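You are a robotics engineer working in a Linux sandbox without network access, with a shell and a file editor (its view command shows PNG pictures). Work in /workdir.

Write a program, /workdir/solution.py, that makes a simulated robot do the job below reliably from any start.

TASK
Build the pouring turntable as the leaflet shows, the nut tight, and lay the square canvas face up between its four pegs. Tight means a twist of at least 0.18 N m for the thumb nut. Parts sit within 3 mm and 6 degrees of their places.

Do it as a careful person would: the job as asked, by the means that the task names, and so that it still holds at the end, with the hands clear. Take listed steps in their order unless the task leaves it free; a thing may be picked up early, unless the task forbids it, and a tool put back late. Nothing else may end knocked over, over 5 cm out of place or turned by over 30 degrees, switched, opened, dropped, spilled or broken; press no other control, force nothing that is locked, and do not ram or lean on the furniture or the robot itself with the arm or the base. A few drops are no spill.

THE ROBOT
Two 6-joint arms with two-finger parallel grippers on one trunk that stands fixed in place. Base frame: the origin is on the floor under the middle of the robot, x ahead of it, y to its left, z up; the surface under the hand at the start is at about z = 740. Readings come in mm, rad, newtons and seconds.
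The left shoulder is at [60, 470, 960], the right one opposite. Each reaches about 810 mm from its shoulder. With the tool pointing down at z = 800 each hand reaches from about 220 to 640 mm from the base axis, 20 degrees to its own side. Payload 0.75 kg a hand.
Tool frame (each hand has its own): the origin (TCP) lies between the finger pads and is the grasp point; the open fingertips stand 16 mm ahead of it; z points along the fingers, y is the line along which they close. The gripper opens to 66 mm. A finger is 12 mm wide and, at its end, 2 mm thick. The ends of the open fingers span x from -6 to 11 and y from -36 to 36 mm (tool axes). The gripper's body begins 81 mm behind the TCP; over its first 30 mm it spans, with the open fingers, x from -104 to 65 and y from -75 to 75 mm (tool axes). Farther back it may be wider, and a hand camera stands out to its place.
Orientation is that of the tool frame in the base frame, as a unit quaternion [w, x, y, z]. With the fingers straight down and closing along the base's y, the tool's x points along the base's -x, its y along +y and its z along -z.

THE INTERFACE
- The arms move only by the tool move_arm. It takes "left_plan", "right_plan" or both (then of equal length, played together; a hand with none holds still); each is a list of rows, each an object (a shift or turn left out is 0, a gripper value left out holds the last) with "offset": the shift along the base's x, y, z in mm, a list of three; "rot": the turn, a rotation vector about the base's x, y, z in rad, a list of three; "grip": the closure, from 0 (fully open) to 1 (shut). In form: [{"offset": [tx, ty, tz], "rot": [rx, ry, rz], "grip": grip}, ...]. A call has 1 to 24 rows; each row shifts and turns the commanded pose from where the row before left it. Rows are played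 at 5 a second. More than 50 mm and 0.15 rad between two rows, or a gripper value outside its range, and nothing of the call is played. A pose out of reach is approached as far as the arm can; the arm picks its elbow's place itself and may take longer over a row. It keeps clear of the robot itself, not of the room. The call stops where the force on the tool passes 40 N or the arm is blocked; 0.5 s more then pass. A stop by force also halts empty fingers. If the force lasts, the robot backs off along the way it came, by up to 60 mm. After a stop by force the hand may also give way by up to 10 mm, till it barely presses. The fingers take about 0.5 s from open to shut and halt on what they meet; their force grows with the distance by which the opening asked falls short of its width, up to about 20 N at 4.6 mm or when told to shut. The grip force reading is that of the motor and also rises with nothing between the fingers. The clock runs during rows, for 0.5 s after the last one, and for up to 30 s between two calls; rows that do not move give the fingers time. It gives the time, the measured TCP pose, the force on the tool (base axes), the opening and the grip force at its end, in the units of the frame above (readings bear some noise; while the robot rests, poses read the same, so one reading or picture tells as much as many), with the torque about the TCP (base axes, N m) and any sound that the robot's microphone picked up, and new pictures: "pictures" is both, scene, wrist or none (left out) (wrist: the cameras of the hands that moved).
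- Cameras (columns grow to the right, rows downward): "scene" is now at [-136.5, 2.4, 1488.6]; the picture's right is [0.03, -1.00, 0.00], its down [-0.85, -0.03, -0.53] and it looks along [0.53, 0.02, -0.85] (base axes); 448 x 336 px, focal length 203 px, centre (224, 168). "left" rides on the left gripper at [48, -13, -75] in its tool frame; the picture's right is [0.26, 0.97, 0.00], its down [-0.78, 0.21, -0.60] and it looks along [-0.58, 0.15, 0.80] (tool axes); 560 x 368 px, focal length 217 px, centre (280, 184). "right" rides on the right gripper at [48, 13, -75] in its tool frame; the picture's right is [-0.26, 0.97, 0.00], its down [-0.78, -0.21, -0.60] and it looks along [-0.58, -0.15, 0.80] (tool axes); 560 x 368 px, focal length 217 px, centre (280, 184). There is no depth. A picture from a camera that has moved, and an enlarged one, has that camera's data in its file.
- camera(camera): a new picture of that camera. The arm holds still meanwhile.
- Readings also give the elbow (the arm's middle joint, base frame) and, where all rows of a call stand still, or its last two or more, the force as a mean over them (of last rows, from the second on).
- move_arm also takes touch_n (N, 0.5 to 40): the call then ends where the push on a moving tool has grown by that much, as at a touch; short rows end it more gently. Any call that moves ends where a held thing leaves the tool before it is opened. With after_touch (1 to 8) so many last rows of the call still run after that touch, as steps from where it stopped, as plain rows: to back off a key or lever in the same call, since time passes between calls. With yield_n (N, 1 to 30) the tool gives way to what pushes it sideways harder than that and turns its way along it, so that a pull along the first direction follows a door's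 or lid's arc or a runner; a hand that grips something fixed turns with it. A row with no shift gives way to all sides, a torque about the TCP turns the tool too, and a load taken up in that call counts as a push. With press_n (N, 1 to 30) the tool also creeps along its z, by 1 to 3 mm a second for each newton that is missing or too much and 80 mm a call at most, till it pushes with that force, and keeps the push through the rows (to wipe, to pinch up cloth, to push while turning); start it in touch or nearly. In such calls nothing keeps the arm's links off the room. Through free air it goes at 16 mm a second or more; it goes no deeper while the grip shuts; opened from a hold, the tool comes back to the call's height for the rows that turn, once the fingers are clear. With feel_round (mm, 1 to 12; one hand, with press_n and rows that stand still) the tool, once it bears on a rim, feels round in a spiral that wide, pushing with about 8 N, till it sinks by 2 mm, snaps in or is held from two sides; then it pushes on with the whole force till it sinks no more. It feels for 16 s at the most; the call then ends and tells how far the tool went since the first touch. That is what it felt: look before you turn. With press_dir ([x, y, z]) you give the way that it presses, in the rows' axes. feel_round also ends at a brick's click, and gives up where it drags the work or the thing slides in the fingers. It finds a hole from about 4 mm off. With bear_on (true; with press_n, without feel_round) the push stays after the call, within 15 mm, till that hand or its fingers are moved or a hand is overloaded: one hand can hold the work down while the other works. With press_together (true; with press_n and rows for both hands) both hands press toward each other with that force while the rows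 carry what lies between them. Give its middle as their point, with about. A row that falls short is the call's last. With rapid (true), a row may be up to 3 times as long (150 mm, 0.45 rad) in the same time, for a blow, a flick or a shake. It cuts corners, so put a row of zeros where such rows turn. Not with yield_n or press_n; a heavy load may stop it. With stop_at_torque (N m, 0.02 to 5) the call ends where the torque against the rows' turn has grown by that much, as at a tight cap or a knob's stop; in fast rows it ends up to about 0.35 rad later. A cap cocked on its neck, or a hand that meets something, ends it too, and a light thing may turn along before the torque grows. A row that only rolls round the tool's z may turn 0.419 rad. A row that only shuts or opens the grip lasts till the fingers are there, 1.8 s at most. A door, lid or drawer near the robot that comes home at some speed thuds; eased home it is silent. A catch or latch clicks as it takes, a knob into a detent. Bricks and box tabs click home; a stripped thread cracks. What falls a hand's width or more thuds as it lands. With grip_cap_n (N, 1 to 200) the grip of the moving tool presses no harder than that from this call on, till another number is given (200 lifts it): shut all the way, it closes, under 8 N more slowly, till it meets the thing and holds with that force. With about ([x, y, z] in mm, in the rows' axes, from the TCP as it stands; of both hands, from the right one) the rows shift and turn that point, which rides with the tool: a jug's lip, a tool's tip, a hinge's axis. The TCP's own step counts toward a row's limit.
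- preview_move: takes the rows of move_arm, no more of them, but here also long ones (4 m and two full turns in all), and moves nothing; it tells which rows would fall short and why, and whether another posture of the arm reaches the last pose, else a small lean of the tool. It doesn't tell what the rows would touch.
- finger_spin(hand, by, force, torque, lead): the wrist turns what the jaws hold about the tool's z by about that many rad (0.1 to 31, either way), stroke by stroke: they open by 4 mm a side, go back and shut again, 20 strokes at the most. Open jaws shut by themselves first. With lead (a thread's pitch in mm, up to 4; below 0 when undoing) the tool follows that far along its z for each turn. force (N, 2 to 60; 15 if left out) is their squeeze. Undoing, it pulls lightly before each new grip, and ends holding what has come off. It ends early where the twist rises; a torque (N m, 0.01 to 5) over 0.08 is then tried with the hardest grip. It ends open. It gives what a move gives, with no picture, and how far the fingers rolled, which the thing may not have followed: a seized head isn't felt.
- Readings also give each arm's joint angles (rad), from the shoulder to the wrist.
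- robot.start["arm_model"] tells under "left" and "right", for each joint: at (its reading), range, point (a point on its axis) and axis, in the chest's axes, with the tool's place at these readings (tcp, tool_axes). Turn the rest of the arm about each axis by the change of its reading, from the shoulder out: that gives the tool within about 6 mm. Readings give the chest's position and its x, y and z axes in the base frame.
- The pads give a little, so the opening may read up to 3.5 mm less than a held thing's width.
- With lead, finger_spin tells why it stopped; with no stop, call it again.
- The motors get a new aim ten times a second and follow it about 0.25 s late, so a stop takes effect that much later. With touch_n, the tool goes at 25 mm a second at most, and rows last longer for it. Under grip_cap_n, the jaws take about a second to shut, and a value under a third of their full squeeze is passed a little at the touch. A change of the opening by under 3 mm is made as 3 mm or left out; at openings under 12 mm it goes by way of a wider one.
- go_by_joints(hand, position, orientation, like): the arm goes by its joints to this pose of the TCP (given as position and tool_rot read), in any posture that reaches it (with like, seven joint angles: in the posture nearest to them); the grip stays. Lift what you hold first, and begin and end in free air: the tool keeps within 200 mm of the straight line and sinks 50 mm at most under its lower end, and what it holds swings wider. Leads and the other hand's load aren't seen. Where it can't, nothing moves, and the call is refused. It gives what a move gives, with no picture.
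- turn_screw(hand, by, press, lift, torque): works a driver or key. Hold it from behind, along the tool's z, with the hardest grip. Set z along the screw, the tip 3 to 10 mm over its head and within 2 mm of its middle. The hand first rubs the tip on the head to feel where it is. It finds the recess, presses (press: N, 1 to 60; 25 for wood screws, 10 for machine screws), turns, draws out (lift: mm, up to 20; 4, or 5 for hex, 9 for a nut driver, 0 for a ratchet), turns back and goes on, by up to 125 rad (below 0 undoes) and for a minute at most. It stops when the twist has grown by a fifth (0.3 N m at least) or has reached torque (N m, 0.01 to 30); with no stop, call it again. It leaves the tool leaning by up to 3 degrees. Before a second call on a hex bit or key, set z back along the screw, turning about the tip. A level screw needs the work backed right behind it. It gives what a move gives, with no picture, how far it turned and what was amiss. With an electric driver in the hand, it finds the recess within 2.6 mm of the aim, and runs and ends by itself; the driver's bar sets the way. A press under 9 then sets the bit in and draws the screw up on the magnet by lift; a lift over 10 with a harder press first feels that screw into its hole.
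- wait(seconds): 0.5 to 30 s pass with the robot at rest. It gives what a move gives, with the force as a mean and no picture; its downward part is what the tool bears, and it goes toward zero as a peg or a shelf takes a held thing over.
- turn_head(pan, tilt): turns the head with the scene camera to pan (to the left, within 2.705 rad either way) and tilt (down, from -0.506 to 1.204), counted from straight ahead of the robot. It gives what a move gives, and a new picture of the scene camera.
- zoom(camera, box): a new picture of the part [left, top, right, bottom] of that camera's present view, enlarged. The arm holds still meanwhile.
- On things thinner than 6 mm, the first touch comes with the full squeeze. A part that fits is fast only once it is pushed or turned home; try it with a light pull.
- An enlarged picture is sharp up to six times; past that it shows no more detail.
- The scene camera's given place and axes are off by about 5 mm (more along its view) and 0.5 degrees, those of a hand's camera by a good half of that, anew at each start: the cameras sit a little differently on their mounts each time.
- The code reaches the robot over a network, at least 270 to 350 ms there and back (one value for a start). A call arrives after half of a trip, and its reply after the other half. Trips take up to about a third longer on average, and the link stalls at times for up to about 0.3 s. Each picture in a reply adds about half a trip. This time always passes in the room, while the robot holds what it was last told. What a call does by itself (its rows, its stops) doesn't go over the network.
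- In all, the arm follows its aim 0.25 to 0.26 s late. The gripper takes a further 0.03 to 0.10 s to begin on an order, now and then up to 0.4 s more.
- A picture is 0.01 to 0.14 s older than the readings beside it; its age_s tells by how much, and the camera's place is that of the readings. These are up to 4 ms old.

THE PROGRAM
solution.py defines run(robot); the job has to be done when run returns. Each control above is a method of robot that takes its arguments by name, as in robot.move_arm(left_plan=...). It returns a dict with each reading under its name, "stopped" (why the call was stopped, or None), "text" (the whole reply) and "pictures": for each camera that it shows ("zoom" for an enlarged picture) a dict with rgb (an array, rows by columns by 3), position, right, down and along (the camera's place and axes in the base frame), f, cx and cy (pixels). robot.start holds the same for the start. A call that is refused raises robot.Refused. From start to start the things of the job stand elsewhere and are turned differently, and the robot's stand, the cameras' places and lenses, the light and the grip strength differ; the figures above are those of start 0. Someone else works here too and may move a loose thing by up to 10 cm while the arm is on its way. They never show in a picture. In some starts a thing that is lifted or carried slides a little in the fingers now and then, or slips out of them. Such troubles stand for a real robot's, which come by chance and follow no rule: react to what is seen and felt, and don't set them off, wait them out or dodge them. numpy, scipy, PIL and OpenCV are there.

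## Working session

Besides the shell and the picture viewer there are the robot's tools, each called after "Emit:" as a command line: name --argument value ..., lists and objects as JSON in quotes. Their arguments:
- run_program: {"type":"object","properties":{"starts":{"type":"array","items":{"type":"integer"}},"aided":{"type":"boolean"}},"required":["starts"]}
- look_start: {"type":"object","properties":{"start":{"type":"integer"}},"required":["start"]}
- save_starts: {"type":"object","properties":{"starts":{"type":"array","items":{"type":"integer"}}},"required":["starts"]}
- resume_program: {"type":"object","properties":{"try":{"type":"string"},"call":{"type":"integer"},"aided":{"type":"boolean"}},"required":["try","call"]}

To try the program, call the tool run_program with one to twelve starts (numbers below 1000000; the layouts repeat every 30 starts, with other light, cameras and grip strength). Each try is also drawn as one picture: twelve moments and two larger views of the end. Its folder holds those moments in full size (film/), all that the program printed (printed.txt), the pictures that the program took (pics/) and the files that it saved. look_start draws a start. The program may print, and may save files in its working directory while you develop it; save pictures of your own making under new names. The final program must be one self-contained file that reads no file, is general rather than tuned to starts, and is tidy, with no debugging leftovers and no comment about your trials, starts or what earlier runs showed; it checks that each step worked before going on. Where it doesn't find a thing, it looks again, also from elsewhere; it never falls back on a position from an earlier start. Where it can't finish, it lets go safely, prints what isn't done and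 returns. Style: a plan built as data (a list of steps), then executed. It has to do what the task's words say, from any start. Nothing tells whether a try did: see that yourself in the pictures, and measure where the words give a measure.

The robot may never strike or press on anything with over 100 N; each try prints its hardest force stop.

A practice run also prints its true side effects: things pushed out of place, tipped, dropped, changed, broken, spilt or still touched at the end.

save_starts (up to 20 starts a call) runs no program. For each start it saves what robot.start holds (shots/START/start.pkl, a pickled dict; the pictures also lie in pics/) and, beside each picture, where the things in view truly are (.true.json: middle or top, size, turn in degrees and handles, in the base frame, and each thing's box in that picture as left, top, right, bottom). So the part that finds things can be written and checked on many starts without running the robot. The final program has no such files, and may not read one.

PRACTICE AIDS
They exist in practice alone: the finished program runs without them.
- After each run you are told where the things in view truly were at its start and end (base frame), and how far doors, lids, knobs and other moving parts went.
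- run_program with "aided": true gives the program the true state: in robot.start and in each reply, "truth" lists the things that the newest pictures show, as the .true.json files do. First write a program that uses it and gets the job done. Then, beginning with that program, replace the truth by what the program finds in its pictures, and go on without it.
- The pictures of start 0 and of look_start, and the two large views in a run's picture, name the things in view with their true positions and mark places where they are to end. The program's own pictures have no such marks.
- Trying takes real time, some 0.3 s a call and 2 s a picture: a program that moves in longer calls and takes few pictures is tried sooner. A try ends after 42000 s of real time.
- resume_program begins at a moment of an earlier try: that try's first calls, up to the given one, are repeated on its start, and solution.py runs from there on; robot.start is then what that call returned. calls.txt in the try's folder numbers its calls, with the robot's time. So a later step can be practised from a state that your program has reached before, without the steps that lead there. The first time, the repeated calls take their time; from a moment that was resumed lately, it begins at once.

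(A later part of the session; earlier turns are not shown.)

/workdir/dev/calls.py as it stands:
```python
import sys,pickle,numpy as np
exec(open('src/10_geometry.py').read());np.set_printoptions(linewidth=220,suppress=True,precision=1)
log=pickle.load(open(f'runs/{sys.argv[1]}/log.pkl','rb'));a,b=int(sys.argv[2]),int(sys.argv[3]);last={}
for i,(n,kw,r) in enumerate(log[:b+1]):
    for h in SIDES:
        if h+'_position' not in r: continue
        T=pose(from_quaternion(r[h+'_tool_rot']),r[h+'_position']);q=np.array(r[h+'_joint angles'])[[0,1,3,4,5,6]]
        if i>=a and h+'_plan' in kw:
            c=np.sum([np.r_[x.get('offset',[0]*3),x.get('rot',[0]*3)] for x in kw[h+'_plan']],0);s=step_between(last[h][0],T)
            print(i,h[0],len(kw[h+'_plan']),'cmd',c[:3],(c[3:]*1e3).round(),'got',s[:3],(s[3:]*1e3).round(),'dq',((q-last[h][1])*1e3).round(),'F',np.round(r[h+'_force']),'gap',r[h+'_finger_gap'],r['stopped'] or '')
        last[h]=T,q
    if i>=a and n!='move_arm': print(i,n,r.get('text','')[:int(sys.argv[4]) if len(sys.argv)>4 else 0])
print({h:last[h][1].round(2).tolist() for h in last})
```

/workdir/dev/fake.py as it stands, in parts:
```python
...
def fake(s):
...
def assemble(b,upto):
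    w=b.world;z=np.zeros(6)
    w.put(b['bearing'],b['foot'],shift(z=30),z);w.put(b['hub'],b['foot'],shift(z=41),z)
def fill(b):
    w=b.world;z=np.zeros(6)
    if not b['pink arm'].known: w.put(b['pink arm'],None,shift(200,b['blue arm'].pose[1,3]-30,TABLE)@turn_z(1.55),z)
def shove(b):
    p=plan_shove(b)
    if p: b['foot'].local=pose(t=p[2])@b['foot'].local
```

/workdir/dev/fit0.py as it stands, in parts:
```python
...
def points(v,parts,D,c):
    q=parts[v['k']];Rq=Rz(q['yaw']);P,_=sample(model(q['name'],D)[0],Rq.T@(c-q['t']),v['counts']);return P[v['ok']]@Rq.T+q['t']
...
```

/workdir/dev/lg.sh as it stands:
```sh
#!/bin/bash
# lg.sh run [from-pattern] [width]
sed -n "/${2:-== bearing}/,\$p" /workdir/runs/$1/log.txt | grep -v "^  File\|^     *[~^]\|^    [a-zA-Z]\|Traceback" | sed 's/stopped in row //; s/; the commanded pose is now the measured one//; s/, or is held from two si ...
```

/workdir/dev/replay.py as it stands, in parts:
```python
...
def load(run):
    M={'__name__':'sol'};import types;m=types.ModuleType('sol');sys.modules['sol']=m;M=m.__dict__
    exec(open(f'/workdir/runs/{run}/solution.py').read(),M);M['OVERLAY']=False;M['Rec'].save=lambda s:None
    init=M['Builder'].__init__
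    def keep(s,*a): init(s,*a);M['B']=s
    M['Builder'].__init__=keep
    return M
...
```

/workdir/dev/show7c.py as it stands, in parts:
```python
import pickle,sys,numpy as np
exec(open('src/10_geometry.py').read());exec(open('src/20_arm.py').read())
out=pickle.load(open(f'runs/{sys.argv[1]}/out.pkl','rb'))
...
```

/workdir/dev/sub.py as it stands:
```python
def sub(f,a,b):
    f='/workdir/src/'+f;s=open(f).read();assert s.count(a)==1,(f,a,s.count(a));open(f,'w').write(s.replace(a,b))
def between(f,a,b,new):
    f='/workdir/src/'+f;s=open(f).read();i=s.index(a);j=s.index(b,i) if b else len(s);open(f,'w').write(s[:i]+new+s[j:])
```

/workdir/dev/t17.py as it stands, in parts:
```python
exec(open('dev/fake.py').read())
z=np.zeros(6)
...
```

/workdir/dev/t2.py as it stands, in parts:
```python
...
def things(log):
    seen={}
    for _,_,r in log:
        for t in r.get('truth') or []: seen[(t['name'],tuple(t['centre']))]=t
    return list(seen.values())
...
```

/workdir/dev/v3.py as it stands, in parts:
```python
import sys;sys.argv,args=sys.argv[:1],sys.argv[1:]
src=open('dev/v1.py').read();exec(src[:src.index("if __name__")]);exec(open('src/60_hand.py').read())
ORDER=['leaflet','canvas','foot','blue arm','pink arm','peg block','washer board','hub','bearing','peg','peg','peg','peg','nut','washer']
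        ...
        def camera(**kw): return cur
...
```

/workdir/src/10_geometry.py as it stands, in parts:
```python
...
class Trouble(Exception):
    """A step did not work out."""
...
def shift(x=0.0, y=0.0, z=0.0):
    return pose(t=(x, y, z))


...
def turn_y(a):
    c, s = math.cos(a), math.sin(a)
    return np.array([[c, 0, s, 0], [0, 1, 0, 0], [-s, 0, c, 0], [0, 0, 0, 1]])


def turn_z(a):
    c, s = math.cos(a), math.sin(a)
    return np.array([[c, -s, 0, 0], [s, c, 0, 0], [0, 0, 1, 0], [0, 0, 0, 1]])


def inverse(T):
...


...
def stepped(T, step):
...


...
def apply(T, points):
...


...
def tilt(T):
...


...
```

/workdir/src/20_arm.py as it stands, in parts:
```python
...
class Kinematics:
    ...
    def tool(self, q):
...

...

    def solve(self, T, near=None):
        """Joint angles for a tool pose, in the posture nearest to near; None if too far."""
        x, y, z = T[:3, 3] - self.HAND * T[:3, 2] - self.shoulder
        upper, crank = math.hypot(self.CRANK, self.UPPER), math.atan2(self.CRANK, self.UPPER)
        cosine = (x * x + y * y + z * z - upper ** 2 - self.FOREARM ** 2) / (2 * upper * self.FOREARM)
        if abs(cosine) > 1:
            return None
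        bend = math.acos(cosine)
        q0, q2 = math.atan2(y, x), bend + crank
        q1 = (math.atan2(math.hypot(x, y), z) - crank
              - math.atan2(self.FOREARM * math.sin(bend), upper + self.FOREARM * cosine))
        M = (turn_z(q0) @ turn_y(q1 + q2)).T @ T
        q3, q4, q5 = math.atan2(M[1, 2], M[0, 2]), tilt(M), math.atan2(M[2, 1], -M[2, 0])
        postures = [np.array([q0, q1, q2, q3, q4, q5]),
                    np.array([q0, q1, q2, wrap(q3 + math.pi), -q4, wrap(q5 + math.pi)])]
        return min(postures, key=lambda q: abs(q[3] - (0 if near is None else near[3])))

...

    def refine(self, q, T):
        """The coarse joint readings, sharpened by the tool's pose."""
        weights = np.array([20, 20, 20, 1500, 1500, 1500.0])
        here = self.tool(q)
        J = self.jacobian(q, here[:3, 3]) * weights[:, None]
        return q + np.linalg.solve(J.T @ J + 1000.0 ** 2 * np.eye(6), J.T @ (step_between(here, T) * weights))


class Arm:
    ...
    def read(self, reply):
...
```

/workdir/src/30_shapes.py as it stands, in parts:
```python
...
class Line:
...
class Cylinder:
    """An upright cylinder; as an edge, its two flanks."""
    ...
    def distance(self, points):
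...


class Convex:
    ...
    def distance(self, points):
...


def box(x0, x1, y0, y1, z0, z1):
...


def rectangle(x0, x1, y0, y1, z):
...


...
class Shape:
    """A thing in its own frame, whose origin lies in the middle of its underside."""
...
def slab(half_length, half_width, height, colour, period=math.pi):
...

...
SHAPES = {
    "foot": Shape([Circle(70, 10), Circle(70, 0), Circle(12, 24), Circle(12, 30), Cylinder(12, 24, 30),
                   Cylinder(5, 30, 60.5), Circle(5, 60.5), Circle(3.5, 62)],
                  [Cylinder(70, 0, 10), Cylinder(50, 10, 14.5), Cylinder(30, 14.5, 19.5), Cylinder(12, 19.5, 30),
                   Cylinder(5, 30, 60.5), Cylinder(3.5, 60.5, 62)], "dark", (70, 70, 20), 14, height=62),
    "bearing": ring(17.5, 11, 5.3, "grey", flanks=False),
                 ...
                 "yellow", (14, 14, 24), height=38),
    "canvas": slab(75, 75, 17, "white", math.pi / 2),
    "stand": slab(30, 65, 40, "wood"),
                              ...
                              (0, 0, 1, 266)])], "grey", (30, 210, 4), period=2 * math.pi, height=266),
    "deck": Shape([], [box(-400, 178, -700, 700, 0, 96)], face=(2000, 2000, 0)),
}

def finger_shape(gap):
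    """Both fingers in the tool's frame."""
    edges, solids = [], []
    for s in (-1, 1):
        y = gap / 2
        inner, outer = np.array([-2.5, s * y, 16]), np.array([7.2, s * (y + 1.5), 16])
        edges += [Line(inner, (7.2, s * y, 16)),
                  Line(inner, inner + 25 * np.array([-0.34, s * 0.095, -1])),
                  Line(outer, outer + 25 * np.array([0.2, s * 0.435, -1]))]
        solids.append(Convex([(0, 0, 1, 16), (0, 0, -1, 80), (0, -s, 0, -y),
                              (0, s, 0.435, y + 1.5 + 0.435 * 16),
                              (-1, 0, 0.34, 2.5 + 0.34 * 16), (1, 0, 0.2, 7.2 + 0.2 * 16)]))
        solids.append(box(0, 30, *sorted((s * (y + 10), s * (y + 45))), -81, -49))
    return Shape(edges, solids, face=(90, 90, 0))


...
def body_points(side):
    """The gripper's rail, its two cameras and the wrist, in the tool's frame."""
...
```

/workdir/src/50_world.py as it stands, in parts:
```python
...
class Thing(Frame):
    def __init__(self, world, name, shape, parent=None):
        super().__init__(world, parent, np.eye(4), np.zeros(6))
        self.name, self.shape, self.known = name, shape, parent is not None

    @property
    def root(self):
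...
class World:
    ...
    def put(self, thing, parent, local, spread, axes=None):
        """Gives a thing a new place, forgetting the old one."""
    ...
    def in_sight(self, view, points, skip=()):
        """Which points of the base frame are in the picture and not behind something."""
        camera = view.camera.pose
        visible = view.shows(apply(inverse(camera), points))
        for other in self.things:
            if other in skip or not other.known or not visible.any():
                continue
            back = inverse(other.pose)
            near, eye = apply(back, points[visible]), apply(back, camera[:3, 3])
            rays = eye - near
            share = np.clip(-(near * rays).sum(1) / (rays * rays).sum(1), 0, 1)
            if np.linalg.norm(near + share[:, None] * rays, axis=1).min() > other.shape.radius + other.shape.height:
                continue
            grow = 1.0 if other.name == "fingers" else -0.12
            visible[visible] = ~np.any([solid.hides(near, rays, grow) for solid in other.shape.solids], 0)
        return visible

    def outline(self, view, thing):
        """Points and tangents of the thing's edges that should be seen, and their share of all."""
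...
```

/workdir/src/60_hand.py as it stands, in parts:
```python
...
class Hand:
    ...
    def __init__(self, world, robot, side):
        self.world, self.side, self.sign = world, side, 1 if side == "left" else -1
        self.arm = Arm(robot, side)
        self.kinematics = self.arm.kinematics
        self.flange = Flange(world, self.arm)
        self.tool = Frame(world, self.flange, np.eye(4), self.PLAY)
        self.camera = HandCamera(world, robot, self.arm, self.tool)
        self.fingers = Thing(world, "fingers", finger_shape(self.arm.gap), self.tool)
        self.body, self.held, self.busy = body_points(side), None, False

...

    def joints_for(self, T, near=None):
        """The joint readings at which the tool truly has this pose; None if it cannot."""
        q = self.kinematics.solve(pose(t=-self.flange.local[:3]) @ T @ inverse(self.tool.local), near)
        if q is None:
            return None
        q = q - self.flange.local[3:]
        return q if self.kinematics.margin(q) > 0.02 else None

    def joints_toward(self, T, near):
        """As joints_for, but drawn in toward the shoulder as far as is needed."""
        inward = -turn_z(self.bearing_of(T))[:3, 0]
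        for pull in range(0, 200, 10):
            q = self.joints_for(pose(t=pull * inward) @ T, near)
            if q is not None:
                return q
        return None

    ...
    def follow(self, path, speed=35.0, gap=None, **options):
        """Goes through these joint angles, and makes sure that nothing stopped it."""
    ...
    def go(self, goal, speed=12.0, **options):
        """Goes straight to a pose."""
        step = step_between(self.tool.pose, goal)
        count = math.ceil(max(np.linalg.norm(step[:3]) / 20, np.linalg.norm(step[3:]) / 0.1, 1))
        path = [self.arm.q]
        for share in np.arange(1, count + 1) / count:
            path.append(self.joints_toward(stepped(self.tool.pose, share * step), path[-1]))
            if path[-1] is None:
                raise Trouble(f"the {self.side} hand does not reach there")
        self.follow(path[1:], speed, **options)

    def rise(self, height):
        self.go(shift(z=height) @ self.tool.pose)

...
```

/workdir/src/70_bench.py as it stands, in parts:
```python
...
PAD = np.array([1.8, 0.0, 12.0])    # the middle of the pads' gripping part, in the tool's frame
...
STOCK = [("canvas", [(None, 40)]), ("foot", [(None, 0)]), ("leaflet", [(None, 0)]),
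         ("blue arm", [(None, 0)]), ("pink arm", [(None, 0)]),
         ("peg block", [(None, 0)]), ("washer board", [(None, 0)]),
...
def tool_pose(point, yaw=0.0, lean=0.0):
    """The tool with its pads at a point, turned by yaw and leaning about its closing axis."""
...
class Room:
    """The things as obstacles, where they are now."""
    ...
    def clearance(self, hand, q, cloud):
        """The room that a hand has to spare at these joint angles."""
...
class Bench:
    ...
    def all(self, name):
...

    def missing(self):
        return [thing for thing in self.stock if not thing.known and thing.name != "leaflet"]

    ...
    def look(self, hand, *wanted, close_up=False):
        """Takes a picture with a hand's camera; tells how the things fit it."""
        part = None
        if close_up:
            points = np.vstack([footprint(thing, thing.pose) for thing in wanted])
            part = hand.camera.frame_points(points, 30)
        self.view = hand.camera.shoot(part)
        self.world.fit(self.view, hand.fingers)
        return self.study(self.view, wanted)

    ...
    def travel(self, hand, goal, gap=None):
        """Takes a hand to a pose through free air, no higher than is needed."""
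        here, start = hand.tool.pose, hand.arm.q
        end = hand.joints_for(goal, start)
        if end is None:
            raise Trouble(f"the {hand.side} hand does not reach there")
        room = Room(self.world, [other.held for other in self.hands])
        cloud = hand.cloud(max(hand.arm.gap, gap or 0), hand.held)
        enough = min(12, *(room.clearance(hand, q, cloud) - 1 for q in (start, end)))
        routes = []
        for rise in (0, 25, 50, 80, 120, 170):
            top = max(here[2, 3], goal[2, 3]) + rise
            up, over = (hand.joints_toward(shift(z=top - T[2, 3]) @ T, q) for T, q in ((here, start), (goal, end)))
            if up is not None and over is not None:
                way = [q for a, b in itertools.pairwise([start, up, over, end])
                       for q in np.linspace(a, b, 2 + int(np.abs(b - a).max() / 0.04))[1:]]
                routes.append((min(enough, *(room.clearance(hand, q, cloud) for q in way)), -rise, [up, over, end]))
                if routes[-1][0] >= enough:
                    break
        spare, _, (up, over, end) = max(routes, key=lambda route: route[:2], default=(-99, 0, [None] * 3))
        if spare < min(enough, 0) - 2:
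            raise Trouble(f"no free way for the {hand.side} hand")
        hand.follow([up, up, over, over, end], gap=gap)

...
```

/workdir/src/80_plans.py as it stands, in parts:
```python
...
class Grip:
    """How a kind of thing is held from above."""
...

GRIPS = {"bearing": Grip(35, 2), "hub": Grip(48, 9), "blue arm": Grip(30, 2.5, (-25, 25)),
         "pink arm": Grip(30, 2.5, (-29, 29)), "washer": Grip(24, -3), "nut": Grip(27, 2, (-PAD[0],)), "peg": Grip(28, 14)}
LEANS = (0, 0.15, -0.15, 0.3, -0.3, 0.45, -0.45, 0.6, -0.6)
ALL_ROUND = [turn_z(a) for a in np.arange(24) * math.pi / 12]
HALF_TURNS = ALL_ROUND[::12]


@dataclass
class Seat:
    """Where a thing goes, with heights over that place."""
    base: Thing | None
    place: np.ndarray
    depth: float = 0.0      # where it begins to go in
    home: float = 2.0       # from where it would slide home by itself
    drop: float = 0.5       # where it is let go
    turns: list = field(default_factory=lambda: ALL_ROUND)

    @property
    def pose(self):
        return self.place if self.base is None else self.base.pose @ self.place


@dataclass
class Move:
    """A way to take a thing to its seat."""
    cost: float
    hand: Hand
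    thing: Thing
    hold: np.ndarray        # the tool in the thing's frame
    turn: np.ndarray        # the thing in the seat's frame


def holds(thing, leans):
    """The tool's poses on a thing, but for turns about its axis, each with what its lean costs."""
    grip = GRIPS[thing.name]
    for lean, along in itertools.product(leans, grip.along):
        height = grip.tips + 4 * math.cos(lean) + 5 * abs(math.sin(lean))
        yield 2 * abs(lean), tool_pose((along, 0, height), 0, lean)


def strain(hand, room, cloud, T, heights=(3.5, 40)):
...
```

Emit:
run_program --starts '[13,4]' --aided true

```text
start 13: the program ran to its end; ended at 209 s after 118 calls; force stops 0; side effects: none; picture: runs/028_start13/film.png
truly, at the start (base frame, mm): spindle foot middle [465.0, 104.0, 771.0], turned 169.0 degrees; turntable hub middle [285.0, 132.0, 765.0], turned 19.0 degrees; blue cross arm middle [287.0, -177.0, 747.0], turned -88.0 degrees; pink cross arm middle [204.0, -212.0, 747.0], turned -92.0 degrees; steel washer middle [469.0, -90.0, 757.0], turned -113.0 degrees; canvas peg middle [355.0, -42.0, 763.0], turned -88.0 degrees; canvas peg middle [356.0, -97.0, 763.0], turned -88.0 degrees; canvas peg middle [358.0, -152.0, 763.0], turned -88.0 degrees; canvas peg middle [320.0, -403.0, 759.0], turned -130.0 degrees; square blank canvas middle [422.0, 315.0, 788.0], turned -88.0 degrees; thumb nut middle [435.0, -151.0, 753.0], turned 164.0 degrees; peg block middle [357.0, -124.0, 748.0], turned -88.0 degrees; washer board middle [457.0, -118.0, 748.0], turned -113.0 degrees; canvas stand block middle [422.0, 315.0, 760.0], turned -88.0 degrees; leaflet middle [668.0, 5.0, 873.0], turned -88.0 degrees
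truly, at the end (base frame, mm): spindle foot middle [302.0, 80.0, 771.0], turned 171.0 degrees; turntable hub middle [302.0, 79.0, 806.0], turned 37.0 degrees; blue cross arm middle [248.0, -254.0, 747.0], turned -88.0 degrees; pink cross arm middle [204.0, -212.0, 747.0], turned -92.0 degrees; steel washer middle [469.0, -90.0, 757.0], turned -113.0 degrees; canvas peg middle [355.0, -42.0, 763.0], turned -88.0 degrees; canvas peg middle [356.0, -97.0, 763.0], turned -88.0 degrees; canvas peg middle [358.0, -152.0, 763.0], turned -88.0 degrees; canvas peg middle [320.0, -403.0, 759.0], turned -130.0 degrees; square blank canvas middle [422.0, 315.0, 788.0], turned -88.0 degrees; thumb nut middle [435.0, -151.0, 753.0], turned 164.0 degrees; peg block middle [357.0, -124.0, 748.0], turned -88.0 degrees; washer board middle [457.0, -118.0, 748.0], turned -113.0 degrees; canvas stand block middle [422.0, 315.0, 760.0], turned -88.0 degrees; leaflet middle [668.0, 5.0, 873.0], turned -88.0 degrees
Trouble('the blue arm is not where it should be')
cpu 13

start 4: the program ran to its end; ended at 139 s after 73 calls; force stops 0; side effects: none; picture: runs/028_start4/film.png
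truly, at the start (base frame, mm): spindle foot middle [299.0, 42.0, 771.0], turned 170.0 degrees; thrust bearing middle [209.0, 186.0, 745.0], turned -177.0 degrees; turntable hub middle [427.0, 100.0, 765.0], turned -170.0 degrees; blue cross arm middle [280.0, -203.0, 747.0], turned -84.0 degrees; steel washer middle [480.0, -96.0, 757.0], turned -86.0 degrees; canvas peg middle [360.0, -123.0, 763.0], turned -94.0 degrees; canvas peg middle [356.0, -178.0, 763.0], turned -94.0 degrees; canvas peg middle [352.0, -233.0, 763.0], turned -94.0 degrees; canvas peg middle [315.0, -346.0, 759.0], turned 127.0 degrees; square blank canvas middle [415.0, 253.0, 788.0], turned -115.0 degrees; thumb nut middle [474.0, -170.0, 753.0], turned 104.0 degrees; washer board middle [482.0, -126.0, 748.0], turned -86.0 degrees; peg block middle [354.0, -205.0, 748.0], turned -94.0 degrees; leaflet middle [676.0, 50.0, 873.0], turned -75.0 degrees
truly, at the end (base frame, mm): spindle foot middle [299.0, 42.0, 771.0], turned 170.0 degrees; thrust bearing middle [299.0, 42.0, 776.0], turned -57.0 degrees; turntable hub middle [427.0, 100.0, 765.0], turned -170.0 degrees; blue cross arm middle [280.0, -203.0, 747.0], turned -84.0 degrees; pink cross arm middle [199.0, -171.0, 747.0], turned -97.0 degrees; steel washer middle [480.0, -96.0, 757.0], turned -86.0 degrees; canvas peg middle [360.0, -123.0, 763.0], turned -94.0 degrees; canvas peg middle [356.0, -178.0, 763.0], turned -94.0 degrees; canvas peg middle [352.0, -233.0, 763.0], turned -94.0 degrees; canvas peg middle [315.0, -346.0, 759.0], turned 127.0 degrees; square blank canvas middle [415.0, 253.0, 788.0], turned -115.0 degrees; thumb nut middle [474.0, -170.0, 753.0], turned 104.0 degrees; washer board middle [482.0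, -126.0, 748.0], turned -86.0 degrees; leaflet middle [676.0, 50.0, 873.0], turned -75.0 degrees; peg block middle [354.0, -205.0, 748.0], turned -94.0 degrees
Trouble('the left hand does not get to the hub')
cpu 12
```

```bash
cd /workdir && grep merit runs/028_start4/log.txt runs/028_start13/log.txt | awk '{printf "%s ",$3}'; echo; dev/lg.sh 028_start4 "== hub" | head -8; python3 dev/calls.py 028_start4 60 74
```

```text
0.93 0.61 0.82 0.81 0.83 0.82 0.77 0.73 0.72 0.68 0.72 0.72 0.72 0.82 0.54 0.9 0.49 0.8 0.79 0.83 0.85 0.77 0.55 0.7 0.67 0.67 0.59 0.71 0.69 0.73 
== hub
move hub left 0.29 lean 0.0
#61 pic17 left: foot 0.38/0.7(-1.5,-2.5,0.3), *hub 0.67/1.7(-0.5,-2.6,0.2)
#65 pic18 left: *hub 0.66/0.9(-0.5,-2.7,0.1)
<run_path>.Trouble: the left hand does not get to the hub

60 l 10 cmd [130.6  64.4 -49.1] [168.  98.  23.] got [131.6  58.2 -35.3] [139.  85.  20.] dq [-281.  244. -335.   26.  245. -284.] F [-0. -2.  3.] gap 63.2 
61 camera 
62 l 1 cmd [-3.4 -2.8 -6.1] [ 7. -2. -7.] got [-1.5  1.1 -7.9] [11.  3.  3.] dq [ 2. 16.  1. -7. -7.  7.] F [-2.  3.  2.] gap 63.2 
63 l 2 cmd [ -0.3  -0.4 -23.4] [-2. -2. -6.] got [  0.   -1.7 -22.2] [-7. -0. -3.] dq [  1.  38.   7.   4. -51.  -2.] F [ 1. -1.  2.] gap 63.2 
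64 l 1 cmd [ 0.2  0.5 -3.6] [ 4. -1. -1.] got [-0.1  0.  -3.7] [ 0.  0. -3.] dq [ 0.  6.  2.  0. -9.  0.] F [ 1. -1.  3.] gap 63.2 
65 camera 
66 l 1 cmd [-0.1  0.1 -4. ] [ 1.  0. -0.] got [-0.3  0.1 -3.5] [0. 0. 0.] dq [ 0.  7.  2.  0. -7.  0.] F [ 2. -2.  3.] gap 63.2 
67 l 1 cmd [ 0.9 -0.  -3.5] [-0. -5.  0.] got [ 0.7  0.7 -4.1] [ 3. -6. -4.] dq [  0.   5.   5.  -7. -13.   0.] F [ 1. -1.  3.] gap 63.2 
68 l 1 cmd [ 0.3 -0.7 -0.2] [-4. -1. -0.] got [-0.5  0.7 -2.2] [1. 2. 0.] dq [0. 3. 0. 0. 0. 0.] F [-2.  2.  3.] gap 63.2 
69 l 1 cmd [ 0.7 -1.3 -0. ] [-6. -4. -0.] got [ 0.1 -0.9 -0.2] [ 1. -3. -0.] dq [ 2.  0.  0.  0. -4.  2.] F [-1.  2.  3.] gap 63.2 
70 l 1 cmd [ 0.6 -0.6  0. ] [-3. -3. -0.] got [ 0.   0.1 -1.1] [-3. -1. -0.] dq [ 0.  2.  0.  0. -2.  0.] F [-4.  5.  2.] gap 63.2 
71 l 1 cmd [ 0.6 -0.6  0. ] [-3. -3. -0.] got [ 0.  -0.1 -0.3] [0. 0. 0.] dq [ 0.  2.  0. -2.  0.  0.] F [-7.  8.  2.] gap 63.2 
72 l 1 cmd [ 0.6 -0.5  0. ] [-3. -3. -0.] got [ 2.2 -2.3 -0.1] [-12.  -9.   2.] dq [  0.   0.   0.   0. -17.   3.] F [ 1. -1.  1.] gap 63.2 
73 l 1 cmd [-1.3  1.3 -0. ] [7. 7. 0.] got [-1.   0.9 -0.2] [5. 4. 0.] dq [0. 0. 0. 0. 5. 0.] F [-1.  0.  0.] gap 63.2 
{'left': [0.82, 0.85, 1.26, -0.05, 1.0, -0.24], 'right': [0.06, -0.23, 2.07, 0.06, 1.34, 0.05]}
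```

```bash
cd /workdir && cat > /tmp/e.py <<'EOF'
exec(open('/workdir/dev/sub.py').read())
# one wrist posture
sub('20_arm.py','''    def solve(self, T, near=None):
        """Joint angles for a tool pose, in the posture nearest to near; None if too far."""''','''    def solve(self, T):
        """Joint angles for a tool pose, with the elbow up and the wrist not flipped; None if too far."""''')
between('20_arm.py','        q3, q4, q5 = math.atan2(M[1, 2]','    def refine','''        return np.array([q0, q1, q2, math.atan2(M[1, 2], M[0, 2]), tilt(M), math.atan2(M[2, 1], -M[2, 0])])

    def margin(self, q):
        """How far the joints stay from their ends, and the elbow and the wrist from being straight."""
        return min((q - self.low).min(), (self.high - q).min(), q[2] - 0.4, q[4] - 0.2)

''')
sub('60_hand.py','def joints_for(self, T, near=None):','def joints_for(self, T):')
sub('60_hand.py','inverse(self.tool.local), near)','inverse(self.tool.local))')
sub('60_hand.py','def joints_toward(self, T, near):','def joints_toward(self, T):')
sub('60_hand.py','pull * inward) @ T, near)','pull * inward) @ T)')
between('60_hand.py','        path = [self.arm.q]\n','    def rise','''        path = [self.joints_toward(stepped(self.tool.pose, share * step)) for share in np.arange(1, count + 1) / count]
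        if any(q is None for q in path):
            raise Trouble(f"the {self.side} hand does not reach there")
        self.follow(path, speed, **options)

''')
sub('70_bench.py','hand.joints_for(goal, start)','hand.joints_for(goal)')
sub('70_bench.py','(hand.joints_toward(shift(z=top - T[2, 3]) @ T, q) for T, q in ((here, start), (goal, end)))','(hand.joints_toward(shift(z=top - T[2, 3]) @ T) for T in (here, goal))')
# the gripper's body as an obstacle
sub('30_shapes.py','''def finger_shape(gap):
    """Both fingers in the tool's frame."""
    edges, solids = [], []
''','''def gripper_shape(gap):
    """A gripper in the tool's frame, with the edges of its fingertips."""
    edges = []
    solids = [box(-33, 33, -75, 75, -115, -81), box(38, 63, -25, 25, -92, -78),
              box(-104, -45, -26, 26, -165, -98), box(-40, 40, -40, 40, -235, -115)]
''')
sub('30_shapes.py','return Shape(edges, solids, face=(90, 90, 0))','return Shape(edges, solids, face=(110, 110, 0), height=235)')
import re,glob
for f in glob.glob('/workdir/src/*.py'):
    s=open(f).read();s=s.replace('finger_shape','gripper_shape').replace('"fingers"','"gripper"').replace('.fingers','.gripper');open(f,'w').write(s)
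sub('50_world.py','''        self.name, self.shape, self.known = name, shape, parent is not None
''','''        self.name, self.shape, self.known = name, shape, parent is not None
        self.makes_way = parent is not None     # true of a gripper that is not busy
''')
sub('70_bench.py','if thing.known and thing.name != "gripper" and thing not in skip]','if thing.known and not thing.makes_way and thing not in skip]')
sub('60_hand.py','self.body, self.held, self.busy = body_points(side), None, False','self.body, self.held = body_points(side), None')
sub('30_shapes.py','''    "canvas": slab(75, 75, 17, "white", math.pi / 2),''','''    "canvas": Shape(rectangle(-75, 75, -75, 75, 17) + rectangle(-75, 75, -75, 75, 0)
                    + [Line((x, y, 0), (x, y, 17)) for x in (-75, 75) for y in (-75, 75)],
                    [box(-75, 75, -75, 75, 0, 17)], "white", (75, 75, 17), 0, math.pi / 2, 17),''')
sub('30_shapes.py','''    "deck": Shape(''','''    "spinning hand": Shape([], [Cylinder(35, 85, 145), Cylinder(62, 145, 180), Cylinder(82, 180, 198),
                                Cylinder(110, 198, 400)], face=(110, 110, 0), height=400),
    "deck": Shape(''')
EOF
python3 /tmp/e.py; grep -n "near\b" src/*.py | grep -v "^src/50" | head; python3 - <<'EOF'
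import json
for c in ['scene','left']:
    for t in json.load(open(f'/workdir/shots/0/pics/000_{c}.true.json'))['things']:
        if 'canvas' in t['name'] and 'peg' not in t['name']: print(t)
EOF
ls runs/*/ -d | tail -3; cat runs/028_start4/calls.txt | head -5
```

```text
src/60_hand.py:162:        """Brings the tool down to a goal that is near; gives the shift that is left."""
src/70_bench.py:39:            near = ((points - T[:3, 3]) ** 2).sum(1) < (math.hypot(thing.shape.radius, thing.shape.height) + within) ** 2
src/70_bench.py:40:            if near.any():
src/70_bench.py:41:                local = apply(back, points[near])
src/70_bench.py:42:                least[near] = np.min([least[near]] + [solid.distance(local) for solid in thing.shape.solids], 0)
src/80_plans.py:89:def free_seats(bench, thing, near):
src/80_plans.py:94:    ranked = sorted((apart(T, near) - 5 * min(spare, 45), n) for n, (T, spare) in enumerate(zip(places, spares))
src/85_skills.py:147:        """Draws a cross arm that lies too near the robot to be gripped out onto the table."""
{'name': 'square blank canvas', 'centre': [424.0, 327.0, 788.0], 'size': [150.0, 150.0, 17.0], 'yaw': -82.0, 'tilt': 0, 'foot_top_z': [780.0, 797.0], 'box': [133, 124, 172, 156]}
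{'name': 'canvas stand block', 'centre': [424.0, 327.0, 760.0], 'size': [60.0, 130.0, 40.0], 'yaw': -82.0, 'tilt': 0, 'foot_top_z': [740.0, 780.0], 'box': [147, 154, 162, 158]}
{'name': 'square blank canvas', 'centre': [424.0, 327.0, 788.0], 'size': [150.0, 150.0, 17.0], 'yaw': -82.0, 'tilt': 0, 'foot_top_z': [780.0, 797.0], 'box': [347, 146, 457, 219]}
{'name': 'canvas stand block', 'centre': [424.0, 327.0, 760.0], 'size': [60.0, 130.0, 40.0], 'yaw': -82.0, 'tilt': 0, 'foot_top_z': [740.0, 780.0], 'box': [384, 145, 417, 151]}
runs/027_start4/
runs/028_start13/
runs/028_start4/
1 5.1 s move_arm
2 7.8 s move_arm
3 9.3 s turn_head
4 9.8 s zoom
5 10.4 s zoom
```

```bash
cd /workdir && cat > /tmp/e.py <<'EOF'
exec(open('/workdir/dev/sub.py').read())
sub('30_shapes.py','box(38, 63, -25, 25, -92, -78)','box(38, 63, -25, 25, -100, -86)')
between('80_plans.py','GRIPS = {','def free_seats','''GRIPS = {"bearing": Grip(35, 2), "hub": Grip(48, 9), "blue arm": Grip(30, 2.5, (-25, 25)),
         "pink arm": Grip(30, 2.5, (-29, 29)), "washer": Grip(24, -3), "nut": Grip(27, 2, (-PAD[0],)),
         "peg": Grip(28, 14), "canvas": Grip(17, 0)}
LEANS = (0, 0.15, -0.15, 0.3, -0.3, 0.45, -0.45, 0.6, -0.6)
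ALL_ROUND = [turn_z(a) for a in np.arange(24) * math.pi / 12]
QUARTER_TURNS, HALF_TURNS = ALL_ROUND[::6], ALL_ROUND[::12]
BARELY = 10.0       # the strain of a pose that will only just do, and is not planned for


@dataclass
class Seat:
    """Where a thing goes, with heights over that place."""
    base: Thing | None
    place: np.ndarray
    depth: float = 0.0      # where it begins to go in
    home: float = 2.0       # from where it would slide home by itself
    drop: float = 0.5       # where it is let go
    turns: list = field(default_factory=lambda: ALL_ROUND)

    @property
    def pose(self):
        return self.place if self.base is None else self.base.pose @ self.place


@dataclass
class Move:
    """A way to take a thing to its seat."""
    cost: float
    hand: Hand
    thing: Thing
    hold: np.ndarray        # the tool in the thing's frame


def holds(thing, leans):
    """The tool's poses on a thing, but for turns about its axis, each with what its lean costs."""
    grip = GRIPS[thing.name]
    for lean, along in itertools.product(leans, grip.along):
        height = grip.tips + 4 * math.cos(lean) + 5 * abs(math.sin(lean))
        yield 2 * abs(lean), tool_pose((along, 0, height), 0, lean)


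def strain(hand, room, cloud, T, heights=(3.5, 40)):
    """How hard it is for a hand to work between two heights over this pose; infinite if it cannot."""
    low, high = (hand.joints_for(shift(z=z) @ T) for z in heights)
    if low is None or high is None:
        return math.inf
    margin = min(hand.kinematics.margin(low), hand.kinematics.margin(high))
    spare = room.clearance(hand, low, cloud)
    if spare < -2:
        return math.inf
    return (4 * max(0, 0.45 - margin) + 0.3 * max(0, 4 - spare) + 0.05 * abs(low[5])
            + BARELY * (spare < 0.5 or margin < 0.08))


def easiest(hand, room, cloud, base, turns, hold, heights=(3.5, 40)):
    """The turn of a hold about a base that strains a hand least, after that strain."""
    return min(((strain(hand, room, cloud, base @ turn @ hold, heights), turn) for turn in turns), key=lambda o: o[0])


def plan_put(hand, thing, hold, seat):
    """The turn in which a thing that is held thus goes into a seat most easily, after its strain."""
    return easiest(hand, Room(hand.world, [thing]), hand.cloud(GRIPS[thing.name].opening), seat.pose, seat.turns, hold,
                   (seat.drop + 3, seat.depth + 30))


def plan_move(bench, thing, source, seat, leans=LEANS):
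    """The easiest way to take a thing from the pose source to a seat; None if there is none."""
    room = Room(bench.world, [] if np.allclose(source, thing.pose) else [thing])
    best = Move(BARELY, None, None, None)
    for hand in bench.free_hands():
        cloud = hand.cloud(GRIPS[thing.name].opening)
        for cost, hold in holds(thing, leans):
            if cost < best.cost:
                taking, turn = easiest(hand, room, cloud, source, HALF_TURNS if thing.shape.period else ALL_ROUND, hold)
                if cost + taking < best.cost:
                    cost += taking + plan_put(hand, thing, hold, seat)[0]
                    if cost < best.cost:
                        best = Move(cost, hand, thing, turn @ hold)
    return best if best.hand else None


def edge_hold(aside, yaw, roll, pitch=0.0, lift=0.0):
    """The tool on the canvas, with a finger on each face, pointing in from one side."""
    return shift(68, aside, 8.5 + lift) @ turn_z(yaw) @ turn_y(-math.pi / 2 - pitch) @ turn_z(roll)


def plan_canvas_move(bench, seat):
    """The way to take the canvas to its seat, and the tool's pose on it before the fingers shut.

    The hand points downward at first, since its body would otherwise meet the table.
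    """
    canvas, room = bench["canvas"], Room(bench.world)
    best, best_start = Move(BARELY, None, None, None), None
    for hand, aside, share, roll in itertools.product(bench.hands, (-58, -48, -38, 38, 48, 58), (1, 0.5, 0),
                                                      (-math.pi / 2, math.pi / 2)):
        yaw, cloud = share * math.atan2(aside, 68), hand.cloud(hand.OPEN)
        hold = edge_hold(aside, yaw, roll)
        putting = 0.6 * (1 - share) + abs(aside) / 100 + plan_put(hand, canvas, hold, seat)[0]
        for pitch, turn in itertools.product((0.3, 0.4, 0.5), QUARTER_TURNS) if putting < best.cost else ():
            start = turn @ edge_hold(aside, yaw, roll, pitch, 14 - 20 * (pitch - 0.3))
            poses = (canvas.pose @ start, backed_off(canvas.pose @ start))
            cost = putting + 2 * pitch + sum(strain(hand, room, cloud, T, (0, 40)) for T in poses)
            if cost < best.cost:
                best, best_start = Move(cost, hand, canvas, turn @ hold), start
    if best_start is None:
        raise Trouble("the canvas cannot be brought to its place")
    return best, best_start


def backed_off(T, distance=55):
    """A pose of the tool, drawn back on the level against the way that it points."""
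    return pose(t=-distance * T[:3, 2] * (1, 1, 0) / math.hypot(*T[:2, 2])) @ T


def plan_brace(bench, hand):
    """The cross arm that a hand can keep from turning, clear of the other hand, and the tool's pose on it."""
    room, cloud, plans = Room(bench.world), hand.cloud(GRIPS["blue arm"].opening), []
    over_foot = inverse(bench["foot"].pose)
    for name, turn, lean, yaw in itertools.product(("blue arm", "pink arm"), HALF_TURNS, (0.7, 0.85, 1.0, 1.15),
                                                   (0, 0.25, -0.25)):
        hold = turn @ tool_pose((88, 0, 6), yaw, lean)
        T = bench[name].pose @ hold
        spare = min(solid.distance(apply(over_foot @ T, cloud[0])).min() for solid in SHAPES["spinning hand"].solids)
        if spare > 8:
            plans.append((strain(hand, room, cloud, T) + abs(yaw) + 0.05 * max(0, 30 - spare), bench[name], hold))
    cost, arm, hold = min(plans, key=lambda plan: plan[0])
    if cost > BARELY:
        raise Trouble("the turntable cannot be held still")
    return arm, hold


def plan_view(bench, hands, things, distance):
    """The hand, and its pose, whose camera sees these things best from that far."""
    middle = np.mean([apply(thing.pose, (0, 0, thing.shape.height)) for thing in things], 0)
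    room, plans = Room(bench.world), []
    for hand, turn, lean in itertools.product(hands, ALL_ROUND[::2], (0, 0.3, -0.3, 0.6, -0.6)):
        T = turn @ turn_y(math.pi + lean) @ hand.camera.local
        T = pose(T[:3, :3], middle - distance * T[:3, :3] @ (0, -0.4, 0.92)) @ inverse(hand.camera.local)
        cost = strain(hand, room, hand.cloud(hand.OPEN), T, (-12, 12))
        if cost < BARELY:
            true_joints, hand.arm.q = hand.arm.q, hand.joints_for(T)
            seen = np.mean([bench.world.outline(hand.camera.wide, thing)[2] for thing in things])
            hand.arm.q = true_joints
            plans.append((cost + 0.5 * abs(lean) - 3 * seen, hand, T))
    if not plans:
        raise Trouble(f"the {things[0].name} cannot be looked at")
    return min(plans, key=lambda plan: plan[0])[1:]


''')
sub('70_bench.py','''    def missing(self):''','''    def free_hands(self):
        return [hand for hand in self.hands if hand.gripper.makes_way]

    def other(self, hand):
        return self.left if hand is self.right else self.right

    def missing(self):''')
EOF
python3 /tmp/e.py; cat > dev/t19.py <<'EOF'
exec(open('dev/fake.py').read())
z=np.zeros(6)
for s in range(20):
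    B,b=fake(s);fill(b);assemble(b,2);shove(b);w=b.world
    b['foot'].local=pose(t=b['foot'].pose[:3,3])
    msg=f"{s} foot {b['foot'].pose[:2,3].round()} "
    for yaw in (0.3,0.7,1.1,1.5):
        w.put(b['blue arm'],b['hub'],shift(z=28)@turn_z(yaw),z);w.put(b['pink arm'],b['blue arm'],turn_z(math.pi/2),z)
        msg+='| '
        if yaw==.3 or 1:
            try: a,h=plan_brace(b,b.left);msg+='B%.1f '%(math.pi-tilt(h))
            except Trouble: msg+='B-- '
        keep=[(p.local,p.known) for p in b.all('peg')]
        for p,(arm,x) in zip(b.all('peg'),itertools.product(('blue arm','pink arm'),(-82,82))): w.put(p,b[arm],shift(x,0,2),z)
        t0=time.time()
        try: m,st=plan_canvas_move(b,Seat(b['blue arm'],shift(z=26),14,3,0,QUARTER_TURNS));msg+='C%s%.1f '%(m.hand.side[0],m.cost)
        except Trouble: msg+='C---- '
        for p,(l,k) in zip(b.all('peg'),keep): w.put(p,None,l,z);p.known=k
    print(msg,'%.1fs'%(time.time()-t0))
EOF
python3 dev/t19.py
```

```text
0 foot [380. -10.] | B1.2 Cl2.1 | B1.0 Cl2.4 | B1.0 Cl1.7 | B0.8 Cl1.5  0.5s
1 foot [344. -26.] | B0.8 Cl3.8 | B1.0 Cl3.5 | B1.0 Cl3.3 | B0.8 Cl2.5  0.5s
2 foot [290.  40.] | B1.0 Cl1.6 | B0.8 Cl1.4 | B1.0 Cl1.4 | B1.2 Cl2.2  0.5s
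3 foot [310.  20.] | B1.2 Cl1.9 | B0.8 Cl1.8 | B0.8 Cl1.7 | B0.8 Cl1.5  0.6s
4 foot [299.  42.] | B1.2 Cl1.9 | B0.8 Cl1.5 | B0.8 Cl1.4 | B0.8 Cl2.3  0.5s
5 foot [354.  31.] | B0.8 Cl2.6 | B1.0 Cl1.8 | B0.8 Cl1.4 | B0.8 Cl1.5  0.6s
6 foot [361.  11.] | B0.8 Cl4.4 | B0.8 Cl2.9 | B0.8 Cl3.1 | B0.8 Cl2.2  0.5s
7 foot [380. -10.] | B1.2 Cl2.1 | B1.0 Cl1.5 | B0.8 Cl1.4 | B0.8 Cl1.8  0.5s
8 foot [341.  27.] | B1.2 Cl1.5 | B1.0 Cl1.3 | B0.8 Cl2.3 | B0.8 Cl2.0  0.5s
9 foot [290.  40.] | B0.8 Cl1.6 | B0.8 Cl1.4 | B0.8 Cl1.4 | B1.2 Cl2.1  0.5s
10 foot [370. -10.] | B1.2 Cl2.1 | B1.0 Cl1.6 | B0.8 Cl1.7 | B1.0 Cl1.5  0.5s
11 foot [380. -10.] | B1.2 Cl2.1 | B1.0 Cl2.2 | B0.8 Cl1.5 | B1.2 Cl1.5  0.5s
12 foot [290.  40.] | B1.0 Cl1.6 | B0.8 Cl1.4 | B1.2 Cl1.6 | B1.2 Cl1.9  0.4s
13 foot [290.  70.] | B1.0 Cl2.1 | B0.8 Cl1.5 | B0.8 Cl1.4 | B1.0 Cl1.9  0.6s
14 foot [310.  30.] | B1.2 Cl1.7 | B0.8 Cl1.4 | B0.8 Cl1.4 | B0.8 Cl1.6  0.6s
15 foot [310.  30.] | B1.2 Cl1.9 | B0.8 Cl1.8 | B0.8 Cl1.5 | B1.2 Cl1.5  0.5s
16 foot [290.  40.] | B0.8 Cl1.9 | B0.8 Cl1.4 | B0.8 Cl1.4 | B1.2 Cl2.1  0.6s
17 foot [327.  -8.] | B1.0 Cl2.2 | B0.8 Cl1.8 | B0.8 Cl1.3 | B1.0 Cl1.5  0.5s
18 foot [371.  11.] | B0.8 Cl1.6 | B1.0 Cl1.5 | B1.0 Cl2.4 | B0.8 Cl1.9  0.6s
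19 foot [340.  10.] | B1.2 Cl1.7 | B0.8 Cl1.4 | B0.8 Cl1.4 | B1.2 Cl1.9  0.6s
```

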